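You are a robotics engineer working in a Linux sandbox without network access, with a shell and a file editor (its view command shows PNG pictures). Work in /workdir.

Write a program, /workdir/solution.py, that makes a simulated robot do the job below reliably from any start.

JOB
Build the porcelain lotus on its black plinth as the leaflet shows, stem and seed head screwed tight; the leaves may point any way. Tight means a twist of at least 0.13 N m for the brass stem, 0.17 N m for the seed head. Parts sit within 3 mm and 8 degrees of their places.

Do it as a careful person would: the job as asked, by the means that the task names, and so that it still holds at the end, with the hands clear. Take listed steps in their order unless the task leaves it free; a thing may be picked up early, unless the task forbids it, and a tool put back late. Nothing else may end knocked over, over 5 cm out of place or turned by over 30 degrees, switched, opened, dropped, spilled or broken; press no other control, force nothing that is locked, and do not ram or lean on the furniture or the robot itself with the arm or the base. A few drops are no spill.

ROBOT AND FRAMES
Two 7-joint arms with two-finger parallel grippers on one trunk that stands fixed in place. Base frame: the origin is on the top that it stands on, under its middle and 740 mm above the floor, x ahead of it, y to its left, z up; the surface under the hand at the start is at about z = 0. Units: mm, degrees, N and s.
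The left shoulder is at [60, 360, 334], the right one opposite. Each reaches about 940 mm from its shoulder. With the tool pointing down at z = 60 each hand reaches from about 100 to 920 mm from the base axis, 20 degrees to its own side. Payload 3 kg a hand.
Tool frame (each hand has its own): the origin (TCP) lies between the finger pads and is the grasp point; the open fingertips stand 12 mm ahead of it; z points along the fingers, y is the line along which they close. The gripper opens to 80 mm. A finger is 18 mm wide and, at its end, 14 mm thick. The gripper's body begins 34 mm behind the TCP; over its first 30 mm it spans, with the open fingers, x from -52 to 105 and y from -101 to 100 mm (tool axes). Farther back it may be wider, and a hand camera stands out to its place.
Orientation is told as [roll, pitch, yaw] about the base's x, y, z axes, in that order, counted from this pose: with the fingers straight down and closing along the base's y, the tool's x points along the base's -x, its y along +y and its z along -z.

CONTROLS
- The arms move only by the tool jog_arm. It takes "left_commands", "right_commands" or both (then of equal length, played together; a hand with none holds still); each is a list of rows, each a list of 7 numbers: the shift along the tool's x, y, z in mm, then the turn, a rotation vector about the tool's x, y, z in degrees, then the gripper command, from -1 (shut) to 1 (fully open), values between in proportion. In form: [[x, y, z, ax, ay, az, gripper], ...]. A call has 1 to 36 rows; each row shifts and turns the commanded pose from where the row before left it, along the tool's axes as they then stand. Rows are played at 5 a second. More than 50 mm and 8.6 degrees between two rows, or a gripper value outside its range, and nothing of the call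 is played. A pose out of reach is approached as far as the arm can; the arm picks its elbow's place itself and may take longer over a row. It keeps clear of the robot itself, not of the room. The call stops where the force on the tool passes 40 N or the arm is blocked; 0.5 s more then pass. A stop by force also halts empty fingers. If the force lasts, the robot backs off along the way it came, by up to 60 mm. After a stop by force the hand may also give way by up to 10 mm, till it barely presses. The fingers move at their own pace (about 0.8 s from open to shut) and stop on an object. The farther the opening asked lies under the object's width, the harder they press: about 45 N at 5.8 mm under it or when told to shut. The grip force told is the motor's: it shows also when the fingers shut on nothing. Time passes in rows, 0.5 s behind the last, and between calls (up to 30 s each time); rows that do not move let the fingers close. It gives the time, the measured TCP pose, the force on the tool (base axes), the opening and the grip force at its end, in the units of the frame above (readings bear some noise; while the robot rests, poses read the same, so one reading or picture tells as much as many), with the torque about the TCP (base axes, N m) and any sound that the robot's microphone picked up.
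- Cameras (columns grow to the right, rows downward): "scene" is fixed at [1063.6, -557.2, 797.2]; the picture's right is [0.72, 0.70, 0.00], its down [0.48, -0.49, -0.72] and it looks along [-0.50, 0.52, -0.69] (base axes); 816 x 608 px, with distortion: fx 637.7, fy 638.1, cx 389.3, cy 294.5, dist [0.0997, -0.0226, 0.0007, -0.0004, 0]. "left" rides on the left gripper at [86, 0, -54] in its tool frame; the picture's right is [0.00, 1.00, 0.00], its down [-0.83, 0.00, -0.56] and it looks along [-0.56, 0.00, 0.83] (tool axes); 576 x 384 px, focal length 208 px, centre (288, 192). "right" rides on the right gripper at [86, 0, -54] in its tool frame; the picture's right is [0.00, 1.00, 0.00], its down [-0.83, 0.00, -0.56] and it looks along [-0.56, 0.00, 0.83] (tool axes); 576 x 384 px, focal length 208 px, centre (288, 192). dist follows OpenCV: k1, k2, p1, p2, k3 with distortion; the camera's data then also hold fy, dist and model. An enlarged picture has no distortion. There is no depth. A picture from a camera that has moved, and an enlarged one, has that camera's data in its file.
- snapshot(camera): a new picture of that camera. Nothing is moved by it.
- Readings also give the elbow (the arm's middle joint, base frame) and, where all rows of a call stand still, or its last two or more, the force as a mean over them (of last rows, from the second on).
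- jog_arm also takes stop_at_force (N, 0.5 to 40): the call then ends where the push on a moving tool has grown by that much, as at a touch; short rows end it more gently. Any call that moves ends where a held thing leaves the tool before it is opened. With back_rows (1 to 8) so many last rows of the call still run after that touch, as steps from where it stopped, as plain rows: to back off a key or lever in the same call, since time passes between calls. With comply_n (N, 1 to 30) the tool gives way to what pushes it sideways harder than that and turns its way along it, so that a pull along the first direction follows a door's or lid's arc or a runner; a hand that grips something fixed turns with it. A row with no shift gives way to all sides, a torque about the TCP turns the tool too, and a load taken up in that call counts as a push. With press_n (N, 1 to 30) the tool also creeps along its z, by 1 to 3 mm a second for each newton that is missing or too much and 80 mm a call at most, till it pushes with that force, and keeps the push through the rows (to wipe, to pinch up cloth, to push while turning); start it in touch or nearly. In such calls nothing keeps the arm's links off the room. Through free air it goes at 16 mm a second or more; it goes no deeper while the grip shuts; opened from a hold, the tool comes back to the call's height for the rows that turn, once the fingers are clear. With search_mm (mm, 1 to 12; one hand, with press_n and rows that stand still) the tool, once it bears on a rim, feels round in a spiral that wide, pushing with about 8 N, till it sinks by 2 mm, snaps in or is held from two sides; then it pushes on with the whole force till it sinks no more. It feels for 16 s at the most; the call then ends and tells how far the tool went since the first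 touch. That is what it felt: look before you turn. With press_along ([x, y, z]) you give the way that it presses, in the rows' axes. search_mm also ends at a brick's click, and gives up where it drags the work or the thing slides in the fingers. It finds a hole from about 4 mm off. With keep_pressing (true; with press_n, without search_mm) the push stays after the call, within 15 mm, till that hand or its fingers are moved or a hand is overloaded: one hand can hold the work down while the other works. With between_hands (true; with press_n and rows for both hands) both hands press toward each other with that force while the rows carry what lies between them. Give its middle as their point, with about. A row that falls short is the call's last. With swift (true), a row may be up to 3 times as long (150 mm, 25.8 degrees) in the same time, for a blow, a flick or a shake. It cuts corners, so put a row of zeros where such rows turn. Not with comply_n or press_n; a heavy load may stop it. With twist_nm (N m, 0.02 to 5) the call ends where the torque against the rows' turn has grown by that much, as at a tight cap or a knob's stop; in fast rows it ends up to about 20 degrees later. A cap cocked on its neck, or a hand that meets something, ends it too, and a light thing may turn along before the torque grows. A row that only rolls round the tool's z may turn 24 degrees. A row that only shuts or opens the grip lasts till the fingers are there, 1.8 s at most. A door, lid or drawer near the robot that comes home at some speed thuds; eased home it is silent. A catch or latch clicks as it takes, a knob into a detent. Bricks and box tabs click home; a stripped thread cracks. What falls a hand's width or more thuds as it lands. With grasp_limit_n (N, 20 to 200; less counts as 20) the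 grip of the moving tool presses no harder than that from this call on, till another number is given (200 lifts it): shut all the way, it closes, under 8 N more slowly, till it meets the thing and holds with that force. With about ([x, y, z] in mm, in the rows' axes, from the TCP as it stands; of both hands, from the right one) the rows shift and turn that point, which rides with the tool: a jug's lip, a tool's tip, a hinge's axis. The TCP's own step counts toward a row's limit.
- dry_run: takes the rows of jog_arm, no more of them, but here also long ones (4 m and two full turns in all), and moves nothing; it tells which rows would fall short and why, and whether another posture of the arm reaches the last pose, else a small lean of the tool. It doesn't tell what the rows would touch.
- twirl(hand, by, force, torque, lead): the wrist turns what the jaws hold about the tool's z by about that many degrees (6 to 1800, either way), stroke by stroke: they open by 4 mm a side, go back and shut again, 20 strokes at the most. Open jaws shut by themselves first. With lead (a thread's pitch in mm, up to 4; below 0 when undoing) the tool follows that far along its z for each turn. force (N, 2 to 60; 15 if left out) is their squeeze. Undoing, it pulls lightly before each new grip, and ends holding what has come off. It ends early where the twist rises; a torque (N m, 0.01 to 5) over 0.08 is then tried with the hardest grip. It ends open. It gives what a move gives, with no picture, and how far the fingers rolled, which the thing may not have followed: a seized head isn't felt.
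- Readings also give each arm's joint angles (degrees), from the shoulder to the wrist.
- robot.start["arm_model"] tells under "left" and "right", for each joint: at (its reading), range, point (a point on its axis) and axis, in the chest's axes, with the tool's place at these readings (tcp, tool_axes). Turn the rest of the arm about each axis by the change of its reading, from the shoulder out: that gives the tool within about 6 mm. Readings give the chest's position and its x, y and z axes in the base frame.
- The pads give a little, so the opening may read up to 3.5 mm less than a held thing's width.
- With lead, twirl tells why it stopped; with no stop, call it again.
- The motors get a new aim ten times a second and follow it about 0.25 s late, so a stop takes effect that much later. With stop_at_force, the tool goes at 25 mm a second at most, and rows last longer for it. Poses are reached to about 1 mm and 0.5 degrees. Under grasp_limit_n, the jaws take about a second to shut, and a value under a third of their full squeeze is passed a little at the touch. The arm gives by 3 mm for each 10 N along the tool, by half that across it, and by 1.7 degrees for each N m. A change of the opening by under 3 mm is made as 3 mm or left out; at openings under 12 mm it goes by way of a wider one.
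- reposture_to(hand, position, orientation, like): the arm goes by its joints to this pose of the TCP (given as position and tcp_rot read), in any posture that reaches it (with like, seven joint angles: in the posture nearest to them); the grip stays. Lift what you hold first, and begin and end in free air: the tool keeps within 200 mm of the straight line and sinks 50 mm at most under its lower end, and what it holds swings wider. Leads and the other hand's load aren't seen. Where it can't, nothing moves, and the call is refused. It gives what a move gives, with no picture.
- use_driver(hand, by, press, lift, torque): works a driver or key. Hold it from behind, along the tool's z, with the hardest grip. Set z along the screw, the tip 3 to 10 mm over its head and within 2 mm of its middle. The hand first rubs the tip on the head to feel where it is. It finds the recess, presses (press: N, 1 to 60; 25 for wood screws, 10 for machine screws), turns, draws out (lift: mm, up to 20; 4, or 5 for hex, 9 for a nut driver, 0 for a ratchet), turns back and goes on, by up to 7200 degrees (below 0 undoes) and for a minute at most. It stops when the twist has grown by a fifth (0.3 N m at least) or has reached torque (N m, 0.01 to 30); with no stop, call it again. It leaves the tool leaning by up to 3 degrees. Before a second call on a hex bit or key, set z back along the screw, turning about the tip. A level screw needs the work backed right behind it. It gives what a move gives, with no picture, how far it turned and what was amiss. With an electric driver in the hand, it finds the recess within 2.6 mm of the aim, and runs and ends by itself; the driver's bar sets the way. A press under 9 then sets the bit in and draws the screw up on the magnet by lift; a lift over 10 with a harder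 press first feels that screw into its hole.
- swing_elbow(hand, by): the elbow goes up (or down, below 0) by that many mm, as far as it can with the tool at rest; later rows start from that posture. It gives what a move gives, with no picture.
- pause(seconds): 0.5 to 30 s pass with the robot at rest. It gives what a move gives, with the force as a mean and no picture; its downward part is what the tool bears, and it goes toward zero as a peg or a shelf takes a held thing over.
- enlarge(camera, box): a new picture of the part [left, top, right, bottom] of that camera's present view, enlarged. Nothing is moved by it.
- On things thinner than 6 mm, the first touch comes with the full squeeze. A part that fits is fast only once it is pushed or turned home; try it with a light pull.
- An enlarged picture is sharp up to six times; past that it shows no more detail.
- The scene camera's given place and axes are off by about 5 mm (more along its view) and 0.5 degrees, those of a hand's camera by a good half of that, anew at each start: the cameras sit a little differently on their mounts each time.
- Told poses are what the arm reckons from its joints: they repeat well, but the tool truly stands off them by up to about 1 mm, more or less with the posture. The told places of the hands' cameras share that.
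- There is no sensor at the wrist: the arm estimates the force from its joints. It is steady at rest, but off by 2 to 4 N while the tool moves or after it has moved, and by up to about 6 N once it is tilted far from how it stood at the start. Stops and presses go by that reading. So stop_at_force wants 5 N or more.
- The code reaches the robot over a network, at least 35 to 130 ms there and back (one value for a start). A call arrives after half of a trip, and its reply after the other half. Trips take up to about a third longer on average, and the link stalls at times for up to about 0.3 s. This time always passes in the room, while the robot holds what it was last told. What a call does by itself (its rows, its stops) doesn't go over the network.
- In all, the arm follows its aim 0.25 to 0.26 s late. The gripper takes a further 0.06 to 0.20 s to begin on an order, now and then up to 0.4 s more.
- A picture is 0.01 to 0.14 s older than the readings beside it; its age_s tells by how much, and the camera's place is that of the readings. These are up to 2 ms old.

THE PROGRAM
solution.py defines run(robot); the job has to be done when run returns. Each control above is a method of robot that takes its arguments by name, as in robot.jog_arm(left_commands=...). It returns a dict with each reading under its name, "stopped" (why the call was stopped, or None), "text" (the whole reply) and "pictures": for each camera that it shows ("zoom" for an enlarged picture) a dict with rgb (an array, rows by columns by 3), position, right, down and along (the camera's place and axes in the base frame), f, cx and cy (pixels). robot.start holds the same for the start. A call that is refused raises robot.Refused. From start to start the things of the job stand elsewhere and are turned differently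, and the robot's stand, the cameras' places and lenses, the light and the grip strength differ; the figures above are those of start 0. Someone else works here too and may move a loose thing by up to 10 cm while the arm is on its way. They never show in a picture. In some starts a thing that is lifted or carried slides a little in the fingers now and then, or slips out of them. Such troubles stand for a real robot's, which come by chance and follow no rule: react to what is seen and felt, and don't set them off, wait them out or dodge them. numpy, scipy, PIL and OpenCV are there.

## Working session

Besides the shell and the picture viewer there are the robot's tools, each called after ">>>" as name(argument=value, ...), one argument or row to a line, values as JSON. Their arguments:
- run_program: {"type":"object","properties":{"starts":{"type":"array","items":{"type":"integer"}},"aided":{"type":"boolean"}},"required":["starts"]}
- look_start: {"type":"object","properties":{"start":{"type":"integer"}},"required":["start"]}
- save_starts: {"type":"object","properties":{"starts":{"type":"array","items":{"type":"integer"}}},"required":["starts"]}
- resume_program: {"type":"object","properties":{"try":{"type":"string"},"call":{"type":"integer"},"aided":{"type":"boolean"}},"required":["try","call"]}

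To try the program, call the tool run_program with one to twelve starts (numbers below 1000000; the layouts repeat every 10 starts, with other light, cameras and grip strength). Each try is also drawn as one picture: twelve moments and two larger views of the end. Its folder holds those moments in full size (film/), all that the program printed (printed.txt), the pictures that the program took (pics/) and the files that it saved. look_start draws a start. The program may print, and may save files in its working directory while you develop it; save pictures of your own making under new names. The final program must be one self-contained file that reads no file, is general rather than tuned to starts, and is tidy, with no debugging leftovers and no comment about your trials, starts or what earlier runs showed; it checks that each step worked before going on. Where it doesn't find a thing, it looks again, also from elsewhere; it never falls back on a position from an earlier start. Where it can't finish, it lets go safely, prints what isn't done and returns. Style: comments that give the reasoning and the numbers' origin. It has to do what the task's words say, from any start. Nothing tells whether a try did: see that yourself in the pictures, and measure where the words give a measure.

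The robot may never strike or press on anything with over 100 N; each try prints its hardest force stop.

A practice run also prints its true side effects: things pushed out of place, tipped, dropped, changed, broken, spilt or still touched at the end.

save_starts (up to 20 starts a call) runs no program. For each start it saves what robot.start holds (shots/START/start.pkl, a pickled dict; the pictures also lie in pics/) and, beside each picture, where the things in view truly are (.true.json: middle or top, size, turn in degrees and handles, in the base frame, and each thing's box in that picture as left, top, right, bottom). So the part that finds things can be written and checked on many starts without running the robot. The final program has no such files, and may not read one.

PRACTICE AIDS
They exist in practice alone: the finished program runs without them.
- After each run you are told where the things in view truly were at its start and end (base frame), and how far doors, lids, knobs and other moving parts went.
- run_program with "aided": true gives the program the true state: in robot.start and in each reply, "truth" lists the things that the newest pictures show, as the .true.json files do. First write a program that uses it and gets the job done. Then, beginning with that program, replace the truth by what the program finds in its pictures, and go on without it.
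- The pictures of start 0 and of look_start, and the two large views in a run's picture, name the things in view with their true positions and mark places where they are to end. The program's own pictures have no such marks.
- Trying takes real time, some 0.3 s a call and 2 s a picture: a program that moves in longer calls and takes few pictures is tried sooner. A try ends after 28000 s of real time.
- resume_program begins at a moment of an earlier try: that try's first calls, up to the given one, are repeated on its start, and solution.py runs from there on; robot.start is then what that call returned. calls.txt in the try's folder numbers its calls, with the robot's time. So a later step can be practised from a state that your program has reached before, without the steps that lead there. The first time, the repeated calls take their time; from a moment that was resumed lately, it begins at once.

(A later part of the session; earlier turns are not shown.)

>>> run_program(
  starts=[4000,4001,4002,4004,4005,4006,4009,4011],
  aided=true,
)

```text
start 4000: the program ran to its end; ended at 1398 s after 1174 calls; force stops 0; side effects: none; picture: runs/030_start4000/film.png
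truly, at the start (base frame, mm): lotus plinth middle [470.0, -10.0, 21.0], turned 90.0 degrees; stem bead middle [699.0, -288.0, 9.0], turned -77.0 degrees; large lotus leaf middle [611.0, -337.0, 17.0], turned -93.0 degrees; stem bead middle [488.0, -414.0, 19.0], turned -119.0 degrees; small lotus leaf middle [516.0, -329.0, 17.0], turned -87.0 degrees; stem bead middle [495.0, -228.0, 19.0], turned 89.0 degrees; sepal ring middle [395.0, -415.0, 16.0], turned -170.0 degrees; widest petal ring middle [371.0, 353.0, 32.0], turned -42.0 degrees; wide petal ring middle [620.0, 231.0, 30.0], turned 99.0 degrees; narrow petal ring middle [590.0, 387.0, 26.0], turned 85.0 degrees; smallest petal ring middle [500.0, 213.0, 22.0], turned 89.0 degrees; brass stem middle [400.0, -236.0, 101.0], turned 179.0 degrees; seed head middle [405.0, 214.0, 23.0], turned 179.0 degrees; petal board middle [521.0, 288.0, 5.0], turned 89.0 degrees; stem board middle [498.0, -308.0, 10.0], turned 89.0 degrees
truly, at the end (base frame, mm): lotus plinth middle [461.0, -3.0, 21.0], turned 88.0 degrees; large lotus leaf middle [508.0, -3.0, 71.0], turned 0.0 degrees; stem bead middle [461.0, -3.0, 87.0], turned -89.0 degrees; small lotus leaf middle [496.0, -2.0, 103.0], turned 1.0 degrees; stem bead middle [461.0, -3.0, 55.0], turned 90.0 degrees; sepal ring middle [457.0, -3.0, 134.0], turned 168.0 degrees; widest petal ring middle [460.0, -3.0, 162.0], turned -39.0 degrees; wide petal ring middle [460.0, -3.0, 174.0], turned 118.0 degrees; narrow petal ring middle [461.0, -1.0, 186.0], turned 83.0 degrees; smallest petal ring middle [460.0, -3.0, 197.0], turned 62.0 degrees; brass stem middle [461.0, -3.0, 121.0], turned -160.0 degrees; seed head middle [461.0, -3.0, 213.0], turned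 -78.0 degrees; petal board middle [521.0, 286.0, 5.0], turned 89.0 degrees; stem board middle [498.0, -308.0, 10.0], turned 89.0 degrees
the seed head lay awkwardly

start 4001: the program ran to its end; ended at 1118 s after 856 calls; force stops 1, the hardest at 46 N; side effects: none; picture: runs/030_start4001/film.png
truly, at the start (base frame, mm): lotus plinth middle [470.0, -10.0, 21.0], turned 90.0 degrees; stem bead middle [620.0, -220.0, 19.0], turned 90.0 degrees; large lotus leaf middle [609.0, -326.0, 17.0], turned -92.0 degrees; stem bead middle [432.0, -355.0, 19.0], turned 125.0 degrees; small lotus leaf middle [513.0, -320.0, 17.0], turned -86.0 degrees; stem bead middle [490.0, -220.0, 19.0], turned 90.0 degrees; sepal ring middle [382.0, -416.0, 16.0], turned 93.0 degrees; widest petal ring middle [397.0, 389.0, 32.0], turned 162.0 degrees; wide petal ring middle [611.0, 232.0, 30.0], turned 96.0 degrees; narrow petal ring middle [593.0, 393.0, 26.0], turned -163.0 degrees; smallest petal ring middle [490.0, 220.0, 22.0], turned 86.0 degrees; brass stem middle [395.0, -230.0, 101.0], turned 180.0 degrees; seed head middle [395.0, 226.0, 23.0], turned 176.0 degrees; stem board middle [495.0, -300.0, 10.0], turned 90.0 degrees; petal board middle [515.0, 293.0, 5.0], turned 86.0 degrees
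truly, at the end (base frame, mm): lotus plinth middle [469.0, -15.0, 21.0], turned 82.0 degrees; stem bead middle [468.0, -14.0, 119.0], turned 83.0 degrees; large lotus leaf middle [516.0, -17.0, 71.0], turned -4.0 degrees; stem bead middle [469.0, -14.0, 55.0], turned 177.0 degrees; small lotus leaf middle [504.0, -18.0, 103.0], turned -6.0 degrees; stem bead middle [469.0, -14.0, 87.0], turned 90.0 degrees; sepal ring middle [468.0, -12.0, 134.0], turned 81.0 degrees; widest petal ring middle [468.0, -15.0, 162.0], turned 172.0 degrees; wide petal ring middle [468.0, -14.0, 175.0], turned 106.0 degrees; narrow petal ring middle [466.0, -14.0, 186.0], turned -176.0 degrees; smallest petal ring middle [468.0, -14.0, 197.0], turned 115.0 degrees; brass stem middle [469.0, -15.0, 121.0], turned -164.0 degrees; seed head middle [469.0, -15.0, 213.0], turned 60.0 degrees; petal board middle [519.0, 287.0, 5.0], turned 84.0 degrees; stem board middle [495.0, -300.0, 10.0], turned 90.0 degrees

start 4002: the program ran to its end; ended at 1168 s after 880 calls; force stops 0; side effects: none; picture: runs/030_start4002/film.png
truly, at the start (base frame, mm): lotus plinth middle [470.0, 40.0, 21.0], turned 90.0 degrees; stem bead middle [620.0, -170.0, 19.0], turned 90.0 degrees; large lotus leaf middle [609.0, -276.0, 17.0], turned -92.0 degrees; stem bead middle [555.0, -170.0, 19.0], turned 90.0 degrees; small lotus leaf middle [513.0, -270.0, 17.0], turned -86.0 degrees; stem bead middle [490.0, -170.0, 19.0], turned 90.0 degrees; sepal ring middle [413.0, -347.0, 16.0], turned -122.0 degrees; widest petal ring middle [400.0, 386.0, 32.0], turned 79.0 degrees; wide petal ring middle [601.0, 289.0, 30.0], turned 99.0 degrees; narrow petal ring middle [631.0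, 412.0, 26.0], turned -168.0 degrees; smallest petal ring middle [481.0, 271.0, 22.0], turned 89.0 degrees; brass stem middle [395.0, -180.0, 101.0], turned 180.0 degrees; seed head middle [386.0, 273.0, 23.0], turned 179.0 degrees; petal board middle [502.0, 346.0, 5.0], turned 89.0 degrees; stem board middle [495.0, -250.0, 10.0], turned 90.0 degrees
truly, at the end (base frame, mm): lotus plinth middle [464.0, 44.0, 21.0], turned 90.0 degrees; stem bead middle [464.0, 44.0, 119.0], turned 95.0 degrees; large lotus leaf middle [510.0, 43.0, 71.0], turned -2.0 degrees; stem bead middle [464.0, 44.0, 87.0], turned 95.0 degrees; small lotus leaf middle [499.0, 47.0, 103.0], turned 5.0 degrees; stem bead middle [464.0, 43.0, 55.0], turned 92.0 degrees; sepal ring middle [462.0, 41.0, 134.0], turned -128.0 degrees; widest petal ring middle [463.0, 44.0, 162.0], turned 84.0 degrees; wide petal ring middle [463.0, 44.0, 174.0], turned 109.0 degrees; narrow petal ring middle [461.0, 44.0, 186.0], turned -171.0 degrees; smallest petal ring middle [463.0, 44.0, 197.0], turned 64.0 degrees; brass stem middle [464.0, 44.0, 121.0], turned -156.0 degrees; seed head middle [464.0, 44.0, 213.0], turned 151.0 degrees; petal board middle [502.0, 346.0, 5.0], turned 89.0 degrees; stem board middle [495.0, -250.0, 10.0], turned 90.0 degrees

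start 4004: the program ran to its end; ended at 1283 s after 976 calls; force stops 0; side effects: none; picture: runs/030_start4004/film.png
truly, at the start (base frame, mm): lotus plinth middle [470.0, -10.0, 21.0], turned 90.0 degrees; stem bead middle [620.0, -220.0, 19.0], turned 90.0 degrees; large lotus leaf middle [608.0, -327.0, 17.0], turned -92.0 degrees; stem bead middle [555.0, -220.0, 19.0], turned 90.0 degrees; small lotus leaf middle [512.0, -321.0, 17.0], turned -86.0 degrees; stem bead middle [490.0, -220.0, 19.0], turned 90.0 degrees; sepal ring middle [425.0, -383.0, 16.0], turned -69.0 degrees; widest petal ring middle [400.0, 373.0, 32.0], turned -63.0 degrees; wide petal ring middle [615.0, 249.0, 30.0], turned 103.0 degrees; narrow petal ring middle [544.0, 456.0, 16.0], turned 98.0 degrees; smallest petal ring middle [497.0, 223.0, 22.0], turned 93.0 degrees; brass stem middle [395.0, -230.0, 101.0], turned 180.0 degrees; seed head middle [402.0, 219.0, 23.0], turned -177.0 degrees; stem board middle [495.0, -300.0, 10.0], turned 90.0 degrees; petal board middle [513.0, 299.0, 5.0], turned 93.0 degrees
truly, at the end (base frame, mm): lotus plinth middle [466.0, -9.0, 21.0], turned 87.0 degrees; large lotus leaf middle [513.0, -15.0, 71.0], turned -8.0 degrees; stem bead middle [467.0, -9.0, 55.0], turned 81.0 degrees; small lotus leaf middle [501.0, -13.0, 103.0], turned -9.0 degrees; stem bead middle [467.0, -9.0, 87.0], turned 83.0 degrees; sepal ring middle [467.0, -11.0, 134.0], turned -67.0 degrees; widest petal ring middle [466.0, -9.0, 162.0], turned -52.0 degrees; wide petal ring middle [466.0, -9.0, 174.0], turned 105.0 degrees; narrow petal ring middle [466.0, -6.0, 186.0], turned 90.0 degrees; smallest petal ring middle [466.0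, -8.0, 197.0], turned 60.0 degrees; brass stem middle [466.0, -9.0, 121.0], turned -160.0 degrees; seed head middle [467.0, -9.0, 213.0], turned -45.0 degrees; petal board middle [513.0, 299.0, 5.0], turned 93.0 degrees; stem board middle [495.0, -300.0, 10.0], turned 90.0 degrees

start 4005: the program ran to its end; ended at 1402 s after 1081 calls; force stops 0; side effects: none; picture: runs/030_start4005/film.png
truly, at the start (base frame, mm): lotus plinth middle [470.0, -10.0, 21.0], turned 90.0 degrees; stem bead middle [620.0, -411.0, 19.0], turned -144.0 degrees; large lotus leaf middle [609.0, -326.0, 17.0], turned -92.0 degrees; stem bead middle [555.0, -220.0, 19.0], turned 90.0 degrees; small lotus leaf middle [513.0, -320.0, 17.0], turned -86.0 degrees; stem bead middle [490.0, -220.0, 19.0], turned 90.0 degrees; sepal ring middle [423.0, -416.0, 16.0], turned -57.0 degrees; widest petal ring middle [392.0, 345.0, 32.0], turned -157.0 degrees; wide petal ring middle [615.0, 238.0, 30.0], turned 101.0 degrees; narrow petal ring middle [598.0, 389.0, 26.0], turned 158.0 degrees; smallest petal ring middle [495.0, 217.0, 22.0], turned 91.0 degrees; brass stem middle [395.0, -230.0, 101.0], turned 180.0 degrees; seed head middle [400.0, 215.0, 23.0], turned -179.0 degrees; stem board middle [495.0, -300.0, 10.0], turned 90.0 degrees; petal board middle [514.0, 292.0, 5.0], turned 91.0 degrees; lotus leaflet middle [190.0, -10.0, 133.0], turned 90.0 degrees
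truly, at the end (base frame, mm): lotus plinth middle [461.0, -10.0, 21.0], turned 90.0 degrees; stem bead middle [460.0, -10.0, 119.0], turned -153.0 degrees; large lotus leaf middle [508.0, -9.0, 71.0], turned 1.0 degrees; stem bead middle [461.0, -10.0, 87.0], turned 90.0 degrees; small lotus leaf middle [496.0, -10.0, 103.0], turned 1.0 degrees; stem bead middle [461.0, -9.0, 55.0], turned 89.0 degrees; sepal ring middle [461.0, -13.0, 134.0], turned -63.0 degrees; widest petal ring middle [460.0, -10.0, 162.0], turned -145.0 degrees; wide petal ring middle [460.0, -10.0, 175.0], turned 106.0 degrees; narrow petal ring middle [458.0, -9.0, 186.0], turned 159.0 degrees; smallest petal ring middle [460.0, -10.0, 197.0], turned 119.0 degrees; brass stem middle [461.0, -10.0, 121.0], turned -157.0 degrees; seed head middle [461.0, -10.0, 213.0], turned -88.0 degrees; petal board middle [514.0, 292.0, 5.0], turned 91.0 degrees; stem board middle [495.0, -300.0, 10.0], turned 90.0 degrees

start 4006: the program ran to its end; ended at 1492 s after 1141 calls; force stops 1, the hardest at 40 N; side effects: none; picture: runs/030_start4006/film.png
truly, at the start (base frame, mm): lotus plinth middle [470.0, 40.0, 21.0], turned 90.0 degrees; stem bead middle [620.0, -170.0, 19.0], turned 90.0 degrees; large lotus leaf middle [609.0, -276.0, 17.0], turned -92.0 degrees; stem bead middle [555.0, -170.0, 19.0], turned 90.0 degrees; small lotus leaf middle [513.0, -270.0, 17.0], turned -86.0 degrees; stem bead middle [490.0, -170.0, 19.0], turned 90.0 degrees; sepal ring middle [401.0, -350.0, 16.0], turned -57.0 degrees; widest petal ring middle [351.0, 420.0, 29.0], turned -151.0 degrees; wide petal ring middle [624.0, 299.0, 30.0], turned 101.0 degrees; narrow petal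 ring middle [617.0, 430.0, 26.0], turned 79.0 degrees; smallest petal ring middle [504.0, 277.0, 22.0], turned 91.0 degrees; brass stem middle [395.0, -180.0, 101.0], turned 180.0 degrees; seed head middle [409.0, 276.0, 23.0], turned -179.0 degrees; petal board middle [523.0, 353.0, 5.0], turned 91.0 degrees; stem board middle [495.0, -250.0, 10.0], turned 90.0 degrees; lotus leaflet middle [172.0, 56.0, 133.0], turned 89.0 degrees
truly, at the end (base frame, mm): lotus plinth middle [467.0, 40.0, 21.0], turned 89.0 degrees; stem bead middle [467.0, 40.0, 87.0], turned 85.0 degrees; large lotus leaf middle [514.0, 36.0, 71.0], turned -5.0 degrees; small lotus leaf middle [503.0, 37.0, 103.0], turned -5.0 degrees; stem bead middle [467.0, 40.0, 55.0], turned 87.0 degrees; sepal ring middle [469.0, 37.0, 134.0], turned -55.0 degrees; widest petal ring middle [467.0, 40.0, 161.0], turned -135.0 degrees; wide petal ring middle [467.0, 40.0, 174.0], turned 111.0 degrees; narrow petal ring middle [467.0, 42.0, 186.0], turned 91.0 degrees; smallest petal ring middle [467.0, 40.0, 196.0], turned 62.0 degrees; brass stem middle [467.0, 40.0, 121.0], turned -159.0 degrees; seed head middle [487.0, 208.0, 13.0], turned 37.0 degrees; petal board middle [523.0, 353.0, 5.0], turned 91.0 degrees; stem board middle [495.0, -250.0, 10.0], turned 90.0 degrees
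no wide ring is to be seen
the narrow ring is no longer where it was
the seed head is no longer where it was
the seed head is no longer where it was
the seed head is no longer where it was
the seed head is no longer where it was
the seed head is no longer where it was
no seed head is to be seen
the seed head is no longer where it was
the seed head lay awkwardly
Stopped: the seed head could not be brought to its place
Not done: seed head

start 4009: the program ran to its end; ended at 1319 s after 1043 calls; force stops 0; side effects: none; picture: runs/030_start4009/film.png
truly, at the start (base frame, mm): lotus plinth middle [470.0, -10.0, 21.0], turned 90.0 degrees; stem bead middle [699.0, -323.0, 9.0], turned -72.0 degrees; large lotus leaf middle [609.0, -326.0, 17.0], turned -92.0 degrees; stem bead middle [555.0, -220.0, 19.0], turned 90.0 degrees; small lotus leaf middle [513.0, -320.0, 17.0], turned -86.0 degrees; stem bead middle [521.0, -402.0, 19.0], turned -126.0 degrees; sepal ring middle [410.0, -404.0, 16.0], turned -56.0 degrees; widest petal ring middle [374.0, 336.0, 32.0], turned -167.0 degrees; wide petal ring middle [595.0, 225.0, 30.0], turned 100.0 degrees; narrow petal ring middle [607.0, 361.0, 26.0], turned 111.0 degrees; smallest petal ring middle [475.0, 205.0, 22.0], turned 90.0 degrees; brass stem middle [395.0, -230.0, 101.0], turned 180.0 degrees; seed head middle [380.0, 205.0, 23.0], turned -180.0 degrees; petal board middle [495.0, 280.0, 5.0], turned 90.0 degrees; stem board middle [495.0, -300.0, 10.0], turned 90.0 degrees
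truly, at the end (base frame, mm): lotus plinth middle [466.0, -8.0, 21.0], turned 88.0 degrees; stem bead middle [465.0, -8.0, 119.0], turned -44.0 degrees; large lotus leaf middle [512.0, -19.0, 71.0], turned -13.0 degrees; stem bead middle [466.0, -8.0, 87.0], turned 73.0 degrees; small lotus leaf middle [501.0, -7.0, 103.0], turned 0.0 degrees; stem bead middle [466.0, -8.0, 55.0], turned -91.0 degrees; sepal ring middle [467.0, -10.0, 134.0], turned -54.0 degrees; widest petal ring middle [465.0, -8.0, 162.0], turned 180.0 degrees; wide petal ring middle [465.0, -8.0, 175.0], turned 113.0 degrees; narrow petal ring middle [466.0, -6.0, 186.0], turned 80.0 degrees; smallest petal ring middle [465.0, -8.0, 197.0], turned 59.0 degrees; brass stem middle [466.0, -8.0, 121.0], turned -158.0 degrees; seed head middle [466.0, -8.0, 213.0], turned 59.0 degrees; stem board middle [495.0, -300.0, 10.0], turned 90.0 degrees; petal board middle [495.0, 280.0, 5.0], turned 90.0 degrees
the seed head lay awkwardly

start 4011: the program ran to its end; ended at 1348 s after 1002 calls; force stops 2, the hardest at 45 N; side effects: none; picture: runs/030_start4011/film.png
truly, at the start (base frame, mm): lotus plinth middle [470.0, -10.0, 21.0], turned 90.0 degrees; stem bead middle [620.0, -220.0, 19.0], turned 90.0 degrees; large lotus leaf middle [608.0, -327.0, 17.0], turned -92.0 degrees; stem bead middle [432.0, -355.0, 19.0], turned 125.0 degrees; small lotus leaf middle [512.0, -321.0, 17.0], turned -86.0 degrees; stem bead middle [490.0, -220.0, 19.0], turned 90.0 degrees; sepal ring middle [382.0, -416.0, 16.0], turned 93.0 degrees; widest petal ring middle [397.0, 389.0, 32.0], turned 162.0 degrees; wide petal ring middle [611.0, 231.0, 30.0], turned 96.0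 degrees; narrow petal ring middle [593.0, 393.0, 26.0], turned -163.0 degrees; smallest petal ring middle [490.0, 219.0, 22.0], turned 86.0 degrees; brass stem middle [395.0, -230.0, 101.0], turned 180.0 degrees; seed head middle [395.0, 226.0, 23.0], turned 176.0 degrees; stem board middle [495.0, -300.0, 10.0], turned 90.0 degrees; petal board middle [515.0, 293.0, 5.0], turned 86.0 degrees
truly, at the end (base frame, mm): lotus plinth middle [461.0, -7.0, 21.0], turned 88.0 degrees; large lotus leaf middle [508.0, -7.0, 71.0], turned 0.0 degrees; stem bead middle [461.0, -7.0, 87.0], turned 179.0 degrees; small lotus leaf middle [496.0, -8.0, 103.0], turned -1.0 degrees; stem bead middle [462.0, -8.0, 55.0], turned 88.0 degrees; sepal ring middle [461.0, -4.0, 134.0], turned 89.0 degrees; widest petal ring middle [461.0, -7.0, 162.0], turned 179.0 degrees; wide petal ring middle [461.0, -7.0, 174.0], turned 110.0 degrees; narrow petal ring middle [459.0, -8.0, 186.0], turned -173.0 degrees; smallest petal ring middle [461.0, -7.0, 197.0], turned 62.0 degrees; brass stem middle [461.0, -7.0, 121.0], turned -158.0 degrees; seed head middle [461.0, -7.0, 213.0], turned -68.0 degrees; petal board middle [516.0, 292.0, 5.0], turned 86.0 degrees; stem board middle [495.0, -300.0, 10.0], turned 90.0 degrees
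the large leaf is no longer where it was
something is in the way to the seed head
something is in the way to the seed head
something is in the way to the seed head
```

```bash
cd /workdir/work; ls; wc -l src/*.py; ls ../runs | tail -20; for k in 4000 4001 4002 4004 4005 4006 4009 4011; do echo == $k; grep "CYCLE\|SETBACK\|ALL threaded" ../runs/030_start$k/log.txt | cut -c1-200; done
```

```text
a.png
b.png
base0.py
build.sh
c.png
cal.pkl
cal_plinth.pkl
chk.py
dat.py
e1.py
e10.py
e11.py
e12.py
e13.py
e14.py
e15.py
e16.py
e17.py
e18.py
e2.py
e3.py
e4.py
e5.py
e6.py
e7.py
e8.py
e9.py
ed.py
f_new.txt
final_v9.py
g_new.txt
g_old.txt
hand.pkl
hand019.pkl
insp019.pkl
jl.py
jl2.py
kin.py
leaf.png
lib.py
m0.png
m1.png
mk_hand.py
mk_insp.py
mont.py
s_new.txt
s_old.txt
show.py
side.py
src
src_v1
src_v2
src_v3
src_v4
src_v5
src_v6
src_v7
src_v8
src_v9
st_drop.py
st_elbow.py
st_force.py
st_hand.py
st_peck.py
st_q.py
st_sab.py
st_slide.py
st_slip.py
st_yaw.py
t_age.py
t_bd.py
t_bead.py
t_cal.py
t_cal2.py
t_cf.py
t_edge.py
t_find.py
t_fold.py
t_grasp.py
t_h2.py
t_h3.py
t_h4.py
t_h5.py
t_h6.py
t_h7.py
t_h8.py
t_h9.py
t_hand.py
t_head.py
t_head2.py
t_insp.py
t_la.py
t_lab.py
t_lay.py
t_leant.py
t_ly.py
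t_pad.py
t_pl.py
t_pl2.py
t_sc.py
t_set.py
t_set2.py
t_shape.py
t_small.py
t_st.py
t_stem2.py
t_sv.py
t_tight.py
t_tip.py
t_two.py
    97 src/data1.py
    97 src/dev.py
   196 src/hand.py
   583 src/job.py
   128 src/motion.py
   442 src/parts.py
   162 src/vision.py
   149 src/x_both.py
    18 src/x_dry.py
    35 src/x_lay.py
    54 src/x_sab.py
   114 src/x_shuf.py
    42 src/x_torque.py
  2117 total
029_start120
029_start121
029_start122
029_start123
029_start124
029_start125
029_start126
029_start127
029_start128
029_start129
029_start137
029_start138
030_start4000
030_start4001
030_start4002
030_start4004
030_start4005
030_start4006
030_start4009
030_start4011
== 4000
[ 623.0] CYCLE seed head 0 TRUE [405.0, 214.0, 23.0] yaw 179.0 tilt 0 est tilt 0 | OK pitch 0 dtilt 0 err [-0.2  0.8  0.2]
[ 696.4] ALL threaded lotus_plin:21/89/0 stem_bead:119/-49/4 large_lotu:68/-4/4 stem_bead:87/-92/4 small_lotu:101/-5/4 stem_bead:55/93/0 sepal_ring:134/161/4 widest_pet:162/-43/4 wide_petal:175/114/4 
[ 697.7] CYCLE seed head 0 TRUE [601.0, 178.0, 22.0] yaw -109.0 tilt 72 est tilt 71 | OK pitch 69 dtilt 1 err [-1.8  1.7  1.3] | threaded
[ 751.0] SETBACK in pick_up the seed head lay awkwardly
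[ 951.0] ALL threaded lotus_plin:21/90/0 stem_bead:119/-47/2 large_lotu:70/-2/2 stem_bead:87/-90/2 small_lotu:102/-1/2 stem_bead:55/91/0 sepal_ring:134/165/2 widest_pet:161/-39/2 wide_petal:174/119/2 
[ 952.2] CYCLE seed head 1 TRUE [553.0, 113.0, 13.0] yaw -5.0 tilt 180 est tilt 180 | the  lay awkwardly | OK pitch -49 dtilt -1 err [-0.6  1.2 -1.3] | threaded
[ 985.2] SETBACK in pick_up the left arm is at its limits
[1023.9] SETBACK in pick_up the seed head lay awkwardly
[1069.7] ALL threaded lotus_plin:21/90/0 stem_bead:119/-47/2 large_lotu:70/-2/2 stem_bead:87/-90/2 small_lotu:102/-1/2 stem_bead:55/91/0 sepal_ring:134/165/2 widest_pet:161/-39/2 wide_petal:174/119/2 
[1070.9] CYCLE seed head 2 TRUE [350.0, 434.0, 12.0] yaw -42.0 tilt 72 est tilt 71 | the left arm is at its limits | the  lay awkwardly | OK pitch 68 dtilt -0 err [0.5 2.3 1. ] | threaded
[1123.6] ALL threaded lotus_plin:21/90/0 stem_bead:119/-44/1 large_lotu:70/1/1 stem_bead:87/-89/1 small_lotu:102/1/1 stem_bead:55/91/1 sepal_ring:134/169/1 widest_pet:161/-36/1 wide_petal:174/121/1 na
[1125.0] CYCLE seed head 0 TRUE [575.0, 136.0, 13.0] yaw 149.0 tilt 90 est tilt 90 | OK pitch -49 dtilt -1 err [ 0.   1.4 -1. ] | threaded
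[1194.1] SETBACK in pick_up the seed head lay awkwardly
== 4001
[ 655.5] CYCLE seed head 0 TRUE [395.0, 226.0, 23.0] yaw 176.0 tilt 0 est tilt 0 | OK pitch 0 dtilt 1 err [-0.6 -0.3  0.6]
[ 703.5] ALL threaded lotus_plin:21/84/0 stem_bead:119/89/4 large_lotu:68/1/4 stem_bead:55/-179/0 small_lotu:101/-1/4 stem_bead:87/95/4 sepal_ring:134/82/4 widest_pet:162/176/4 wide_petal:175/110/4 na
[ 704.9] CYCLE seed head 0 TRUE [369.0, 302.0, 22.0] yaw 54.0 tilt 71 est tilt 71 | OK pitch -32 dtilt 1 err [0.1 0.4 2.7] | threaded
[ 762.0] ALL threaded lotus_plin:21/84/0 stem_bead:119/89/3 large_lotu:69/1/3 stem_bead:55/-179/1 small_lotu:101/-1/3 stem_bead:87/95/3 sepal_ring:134/82/3 widest_pet:162/177/3 wide_petal:175/109/3 na
[ 763.3] CYCLE seed head 0 TRUE [313.0, 400.0, 12.0] yaw 164.0 tilt 71 est tilt 71 | OK pitch -33 dtilt 1 err [-0.6 -0.5 -1.7] | threaded
[ 822.5] ALL threaded lotus_plin:21/85/0 stem_bead:119/87/3 large_lotu:69/0/3 stem_bead:55/180/1 small_lotu:101/-3/3 stem_bead:87/93/3 sepal_ring:134/84/3 widest_pet:162/178/3 wide_petal:175/111/3 nar
[ 823.8] CYCLE seed head 0 TRUE [533.0, 149.0, 12.0] yaw 171.0 tilt 71 est tilt 71 | OK pitch -32 dtilt 1 err [-0.1 -0.7  1.5] | threaded
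[ 888.0] ALL threaded lotus_plin:21/85/0 stem_bead:119/87/3 large_lotu:69/0/3 stem_bead:55/-180/1 small_lotu:102/-3/3 stem_bead:87/93/3 sepal_ring:134/84/3 widest_pet:162/178/3 wide_petal:175/111/3 na
[ 889.5] CYCLE seed head 0 TRUE [515.0, 371.0, 23.0] yaw -3.0 tilt 90 est tilt 90 | OK pitch 65 dtilt -3 err [-0.3  0.5  0.5] | threaded
== 4002
[ 653.2] CYCLE seed head 0 TRUE [386.0, 273.0, 23.0] yaw 179.0 tilt 0 est tilt 0 | OK pitch 1 dtilt 0 err [-0.4 -0.   0.1]
[ 701.0] SETBACK in pick_up the seed head lay awkwardly
[ 739.6] ALL threaded lotus_plin:21/89/0 stem_bead:119/90/4 large_lotu:68/-5/4 stem_bead:87/91/4 small_lotu:101/-2/4 stem_bead:55/92/0 sepal_ring:134/-125/4 widest_pet:162/92/4 wide_petal:175/115/4 na
[ 742.4] CYCLE seed head 1 TRUE [569.0, 512.0, 13.0] yaw 30.0 tilt 180 est tilt 180 | the  lay awkwardly | OK pitch -31 dtilt -0 err [-0.2  0.8 -1.5] | threaded
[ 795.8] ALL threaded lotus_plin:21/90/0 stem_bead:119/90/1 large_lotu:70/-4/1 stem_bead:87/91/1 small_lotu:102/-1/1 stem_bead:55/92/0 sepal_ring:134/-124/1 widest_pet:161/94/1 wide_petal:174/118/1 na
[ 797.1] CYCLE seed head 0 TRUE [390.0, 239.0, 22.0] yaw -149.0 tilt 71 est tilt 71 | OK pitch 67 dtilt -0 err [-0.7  0.1  1.4] | threaded
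[ 838.5] SETBACK in pick_up the seed head lay awkwardly
[ 877.1] ALL threaded lotus_plin:21/90/0 stem_bead:119/90/1 large_lotu:70/-4/1 stem_bead:87/91/1 small_lotu:102/0/1 stem_bead:55/92/0 sepal_ring:134/-124/1 widest_pet:161/94/1 wide_petal:174/118/1 nar
[ 878.6] CYCLE seed head 1 TRUE [414.0, 233.0, 23.0] yaw 121.0 tilt 90 est tilt 90 | the  lay awkwardly | OK pitch 66 dtilt -2 err [-0.2  0.2  1.1] | threaded
[ 931.5] SETBACK in pick_up the seed head lay awkwardly
[ 967.2] ALL threaded lotus_plin:21/90/0 stem_bead:119/95/1 large_lotu:70/-2/1 stem_bead:87/95/1 small_lotu:102/5/1 stem_bead:55/92/0 sepal_ring:134/-128/1 widest_pet:161/85/1 wide_petal:174/111/1 nar
[ 968.8] CYCLE seed head 1 TRUE [580.0, 411.0, 23.0] yaw -9.0 tilt 90 est tilt 90 | the  lay awkwardly | OK pitch -49 dtilt -1 err [ 0.4  0.8 -0.2] | threaded
== 4004
[ 634.3] CYCLE seed head 0 TRUE [402.0, 219.0, 23.0] yaw -177.0 tilt 0 est tilt 0 | OK pitch 1 dtilt 1 err [-0.3 -0.2  0.9]
[ 684.7] SETBACK in pick_up the seed head lay awkwardly
[ 739.1] ALL threaded lotus_plin:21/89/0 stem_bead:119/87/4 large_lotu:68/-3/4 stem_bead:55/88/0 small_lotu:101/-3/4 stem_bead:87/92/4 sepal_ring:134/-56/4 widest_pet:162/-44/4 wide_petal:175/114/4 na
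[ 740.5] CYCLE seed head 1 TRUE [610.0, 431.0, 38.0] yaw 100.0 tilt 50 est tilt 180 | the  lay awkwardly | OK pitch -32 dtilt 1 err [0.2 0.1 3. ] | threaded
[ 782.2] SETBACK in look_in_hand the seed head cannot be made out in the hand
[ 811.5] SETBACK in line_up the seed head is no longer where it was
[ 853.1] ALL threaded lotus_plin:21/89/0 stem_bead:119/86/1 large_lotu:70/-4/1 stem_bead:55/86/0 small_lotu:102/-4/1 stem_bead:87/86/1 sepal_ring:134/-57/1 widest_pet:161/-44/1 wide_petal:174/114/1 na
[ 854.7] CYCLE seed head 2 TRUE [564.0, 446.0, 12.0] yaw 132.0 tilt 71 est tilt 71 | OK pitch -32 dtilt 1 err [-0.1 -0.2  2.8] | the  cannot be made out in the han | the  is no longer where it was | O
[ 901.9] SETBACK in pick_up the seed head lay awkwardly
[ 954.7] ALL threaded lotus_plin:21/89/0 stem_bead:119/84/1 large_lotu:70/-6/1 stem_bead:55/86/0 small_lotu:102/-6/1 stem_bead:87/84/1 sepal_ring:134/-60/1 widest_pet:161/-47/1 wide_petal:174/109/1 na
[ 957.7] CYCLE seed head 1 TRUE [438.0, 157.0, 13.0] yaw 101.0 tilt 90 est tilt 90 | the  lay awkwardly | OK pitch -49 dtilt -1 err [ 0.5  0.3 -1. ] | threaded
[1006.6] SETBACK in pick_up the seed head lay awkwardly
[1062.6] ALL threaded lotus_plin:21/88/0 stem_bead:119/84/0 large_lotu:71/-6/0 stem_bead:55/85/0 small_lotu:103/-6/0 stem_bead:87/84/0 sepal_ring:134/-61/0 widest_pet:161/-48/0 wide_petal:174/108/0 na
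[1064.0] CYCLE seed head 1 TRUE [557.0, 168.0, 13.0] yaw 84.0 tilt 90 est tilt 90 | the  lay awkwardly | OK pitch -49 dtilt -0 err [ 0.4 -0.5 -0.7] | threaded
== 4005
[ 643.5] CYCLE seed head 0 TRUE [400.0, 215.0, 23.0] yaw -179.0 tilt 0 est tilt 0 | OK pitch 1 dtilt 0 err [-0.9 -0.1  0. ]
[ 692.2] SETBACK in pick_up the seed head lay awkwardly
[ 731.9] ALL threaded lotus_plin:21/90/0 stem_bead:119/-147/4 large_lotu:68/-3/4 stem_bead:87/85/4 small_lotu:101/-1/4 stem_bead:55/86/0 sepal_ring:134/-53/4 widest_pet:162/-134/4 wide_petal:175/115/4
[ 733.5] CYCLE seed head 1 TRUE [524.0, 332.0, 23.0] yaw -153.0 tilt 180 est tilt 180 | the  lay awkwardly | OK pitch -50 dtilt -0 err [-0.1  0.1 -0.7] | threaded
[ 789.9] SETBACK in pick_up the seed head lay awkwardly
[ 848.1] ALL threaded lotus_plin:21/91/0 stem_bead:119/-146/1 large_lotu:70/-1/1 stem_bead:87/88/1 small_lotu:102/1/1 stem_bead:55/88/0 sepal_ring:134/-52/1 widest_pet:161/-132/1 wide_petal:174/117/1 
[ 849.4] CYCLE seed head 1 TRUE [429.0, 407.0, 23.0] yaw 0.0 tilt 91 est tilt 180 | the  lay awkwardly | OK pitch 68 dtilt -0 err [-1.5 -1.1  1.3] | threaded
[ 916.0] ALL threaded lotus_plin:21/91/0 stem_bead:119/-150/3 large_lotu:69/1/3 stem_bead:87/91/3 small_lotu:101/2/3 stem_bead:55/90/1 sepal_ring:134/-60/3 widest_pet:162/-139/3 wide_petal:175/110/3 n
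[ 917.4] CYCLE seed head 0 TRUE [533.0, 265.0, 22.0] yaw -169.0 tilt 71 est tilt 71 | OK pitch 66 dtilt 1 err [-0.6 -0.7  1.4] | threaded
[ 967.8] SETBACK in line_up the seed head is no longer where it was
[1003.1] SETBACK in line_up the seed head is no longer where it was
[1048.3] SETBACK in line_up the seed head is no longer where it was
[1092.1] SETBACK in line_up the seed head is no longer where it was
[1125.3] SETBACK in line_up the seed head is no longer where it was
[1179.5] SETBACK in pick_up the seed head lay awkwardly
[1181.9] CYCLE seed head FAILED TRUE [473.0, 420.0, 16.0] yaw -105.0 tilt 104 est tilt 90 | the  is no longer where it was | the  is no longer where it was | the  is no longer where it was | the  is n
== 4006
[ 564.2] SETBACK in find no wide ring is to be seen
[ 639.2] SETBACK in line_up the narrow ring is no longer where it was
[ 765.8] CYCLE seed head 0 TRUE [409.0, 276.0, 23.0] yaw -179.0 tilt 0 est tilt 0 | OK pitch 1 dtilt 1 err [-0.5 -0.4  0.2]
[ 824.4] ALL threaded lotus_plin:21/90/0 stem_bead:87/85/4 large_lotu:68/-5/4 stem_bead:119/87/4 small_lotu:101/-1/4 stem_bead:55/88/0 sepal_ring:134/-54/4 widest_pet:162/-133/4 wide_petal:175/115/4 n
[ 825.7] CYCLE seed head 0 TRUE [497.0, 378.0, 22.0] yaw 109.0 tilt 71 est tilt 71 | OK pitch -32 dtilt 1 err [-0.9 -0.7  2.5] | threaded
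[ 897.6] ALL threaded lotus_plin:21/89/0 stem_bead:87/85/1 large_lotu:71/-5/1 stem_bead:119/84/1 small_lotu:102/-3/1 stem_bead:55/88/0 sepal_ring:134/-55/1 widest_pet:161/-134/1 wide_petal:174/114/1 n
[ 899.1] CYCLE seed head 0 TRUE [496.0, 378.0, 22.0] yaw 109.0 tilt 71 est tilt 71 | OK pitch -31 dtilt 0 err [-0.2 -0.4 -1.2] | threaded
[ 940.3] SETBACK in line_up the seed head is no longer where it was
[1009.4] SETBACK in find no seed head is to be seen
[1011.9] CYCLE seed head FAILED TRUE [427.0, 217.0, 15.0] yaw 91.0 tilt 45 est tilt 71 | the  is no longer where it was | no  is to be seen
[1054.3] SETBACK in line_up the seed head is no longer where it was
[1084.8] SETBACK in line_up the seed head is no longer where it was
[1124.2] SETBACK in line_up the seed head is no longer where it was
[1162.3] SETBACK in line_up the seed head is no longer where it was
[1223.3] SETBACK in line_up the seed head is no longer where it was
[1300.7] SETBACK in find no seed head is to be seen
[1411.3] SETBACK in look_at the seed head is no longer where it was
[1475.2] SETBACK in pick_up the seed head lay awkwardly
== 4009
[ 686.1] CYCLE seed head 0 TRUE [380.0, 205.0, 23.0] yaw 180.0 tilt 0 est tilt 0 | OK pitch 0 dtilt 0 err [0.4 0.  0.7]
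[ 737.0] SETBACK in pick_up the seed head lay awkwardly
[ 818.1] ALL threaded lotus_plin:21/89/0 stem_bead:119/-45/4 large_lotu:68/-7/4 stem_bead:87/79/4 small_lotu:101/-2/4 stem_bead:55/-89/0 sepal_ring:134/-54/4 widest_pet:162/-177/4 wide_petal:175/115/4
[ 819.4] CYCLE seed head 1 TRUE [573.0, 462.0, 13.0] yaw -89.0 tilt 180 est tilt 180 | the  lay awkwardly | OK pitch 68 dtilt -0 err [-0.7 -0.8 -0. ] | threaded
[ 869.9] ALL threaded lotus_plin:21/89/0 stem_bead:119/-45/3 large_lotu:69/-7/3 stem_bead:87/79/3 small_lotu:101/-2/3 stem_bead:55/-88/0 sepal_ring:134/-55/3 widest_pet:162/-178/3 wide_petal:175/115/3
[ 871.2] CYCLE seed head 0 TRUE [569.0, 138.0, 12.0] yaw -171.0 tilt 71 est tilt 71 | OK pitch 66 dtilt -2 err [-0.4 -1.2 -0.4] | threaded
[ 945.0] ALL threaded lotus_plin:21/89/0 stem_bead:119/-45/1 large_lotu:70/-8/1 stem_bead:87/78/1 small_lotu:102/-1/1 stem_bead:55/-88/0 sepal_ring:134/-54/1 widest_pet:161/-176/1 wide_petal:174/118/1
[ 946.3] CYCLE seed head 0 TRUE [421.0, 364.0, 23.0] yaw -109.0 tilt 90 est tilt 90 | OK pitch 69 dtilt 1 err [ 0.9 -0.9  2. ] | threaded
[ 994.8] SETBACK in pick_up the seed head lay awkwardly
[1051.2] ALL threaded lotus_plin:21/89/0 stem_bead:119/-46/1 large_lotu:70/-8/1 stem_bead:87/78/1 small_lotu:102/-1/1 stem_bead:55/-88/0 sepal_ring:134/-53/1 widest_pet:161/-175/1 wide_petal:174/119/1
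[1052.4] CYCLE seed head 1 TRUE [439.0, 419.0, 12.0] yaw -52.0 tilt 72 est tilt 71 | the  lay awkwardly | OK pitch 67 dtilt -1 err [1.2 1.1 1.2] | threaded
[1121.9] SETBACK in pick_up the seed head lay awkwardly
== 4011
[ 244.6] SETBACK in line_up the large leaf is no longer where it was
[ 696.1] CYCLE seed head 0 TRUE [395.0, 226.0, 23.0] yaw 176.0 tilt 0 est tilt 0 | OK pitch 1 dtilt 1 err [ 0.4 -0.2  0.9]
[ 740.1] SETBACK in pick_up the seed head lay awkwardly
[ 787.4] ALL threaded lotus_plin:21/89/0 stem_bead:119/89/4 large_lotu:68/-1/4 stem_bead:88/-179/4 small_lotu:101/-2/4 stem_bead:55/91/0 sepal_ring:134/88/4 widest_pet:162/-179/4 wide_petal:175/115/4 
[ 788.8] CYCLE seed head 1 TRUE [325.0, 376.0, 13.0] yaw 96.0 tilt 90 est tilt 90 | the  lay awkwardly | OK pitch 67 dtilt -1 err [ 0.8 -0.5  1.2] | threaded
[ 861.7] ALL threaded lotus_plin:21/89/0 stem_bead:119/88/2 large_lotu:70/-1/2 stem_bead:87/-180/2 small_lotu:102/-2/2 stem_bead:55/91/1 sepal_ring:134/87/1 widest_pet:161/180/1 wide_petal:174/113/1 n
[ 863.8] CYCLE seed head 0 TRUE [356.0, 322.0, 23.0] yaw -38.0 tilt 90 est tilt 90 | OK pitch -47 dtilt -3 err [ 0.2  0.6 -0.5] | threaded
[ 900.3] SETBACK in pick_up the seed head slipped out
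[ 959.4] ALL threaded lotus_plin:21/89/0 stem_bead:119/91/1 large_lotu:70/1/1 stem_bead:87/-179/1 small_lotu:102/1/1 stem_bead:55/90/0 sepal_ring:134/91/1 widest_pet:161/-178/1 wide_petal:174/115/1 na
[ 961.5] CYCLE seed head 1 TRUE [621.0, 399.0, 23.0] yaw -74.0 tilt 90 est tilt 90 | the  slipped out | OK pitch -49 dtilt 1 err [-0.5 -0.8 -0.1] | threaded
[1011.5] ALL threaded lotus_plin:21/89/0 stem_bead:119/90/1 large_lotu:70/1/1 stem_bead:87/-179/1 small_lotu:102/0/1 stem_bead:55/89/0 sepal_ring:134/90/1 widest_pet:161/180/1 wide_petal:174/112/1 nar
[1012.9] CYCLE seed head 0 TRUE [360.0, 446.0, 13.0] yaw -155.0 tilt 90 est tilt 90 | OK pitch -49 dtilt 0 err [ 1.3 -0.3 -0.6] | threaded
[1064.3] SETBACK in pick_up something is in the way to the seed head
[1102.6] SETBACK in pick_up something is in the way to the seed head
[1140.6] SETBACK in pick_up something is in the way to the seed head
```

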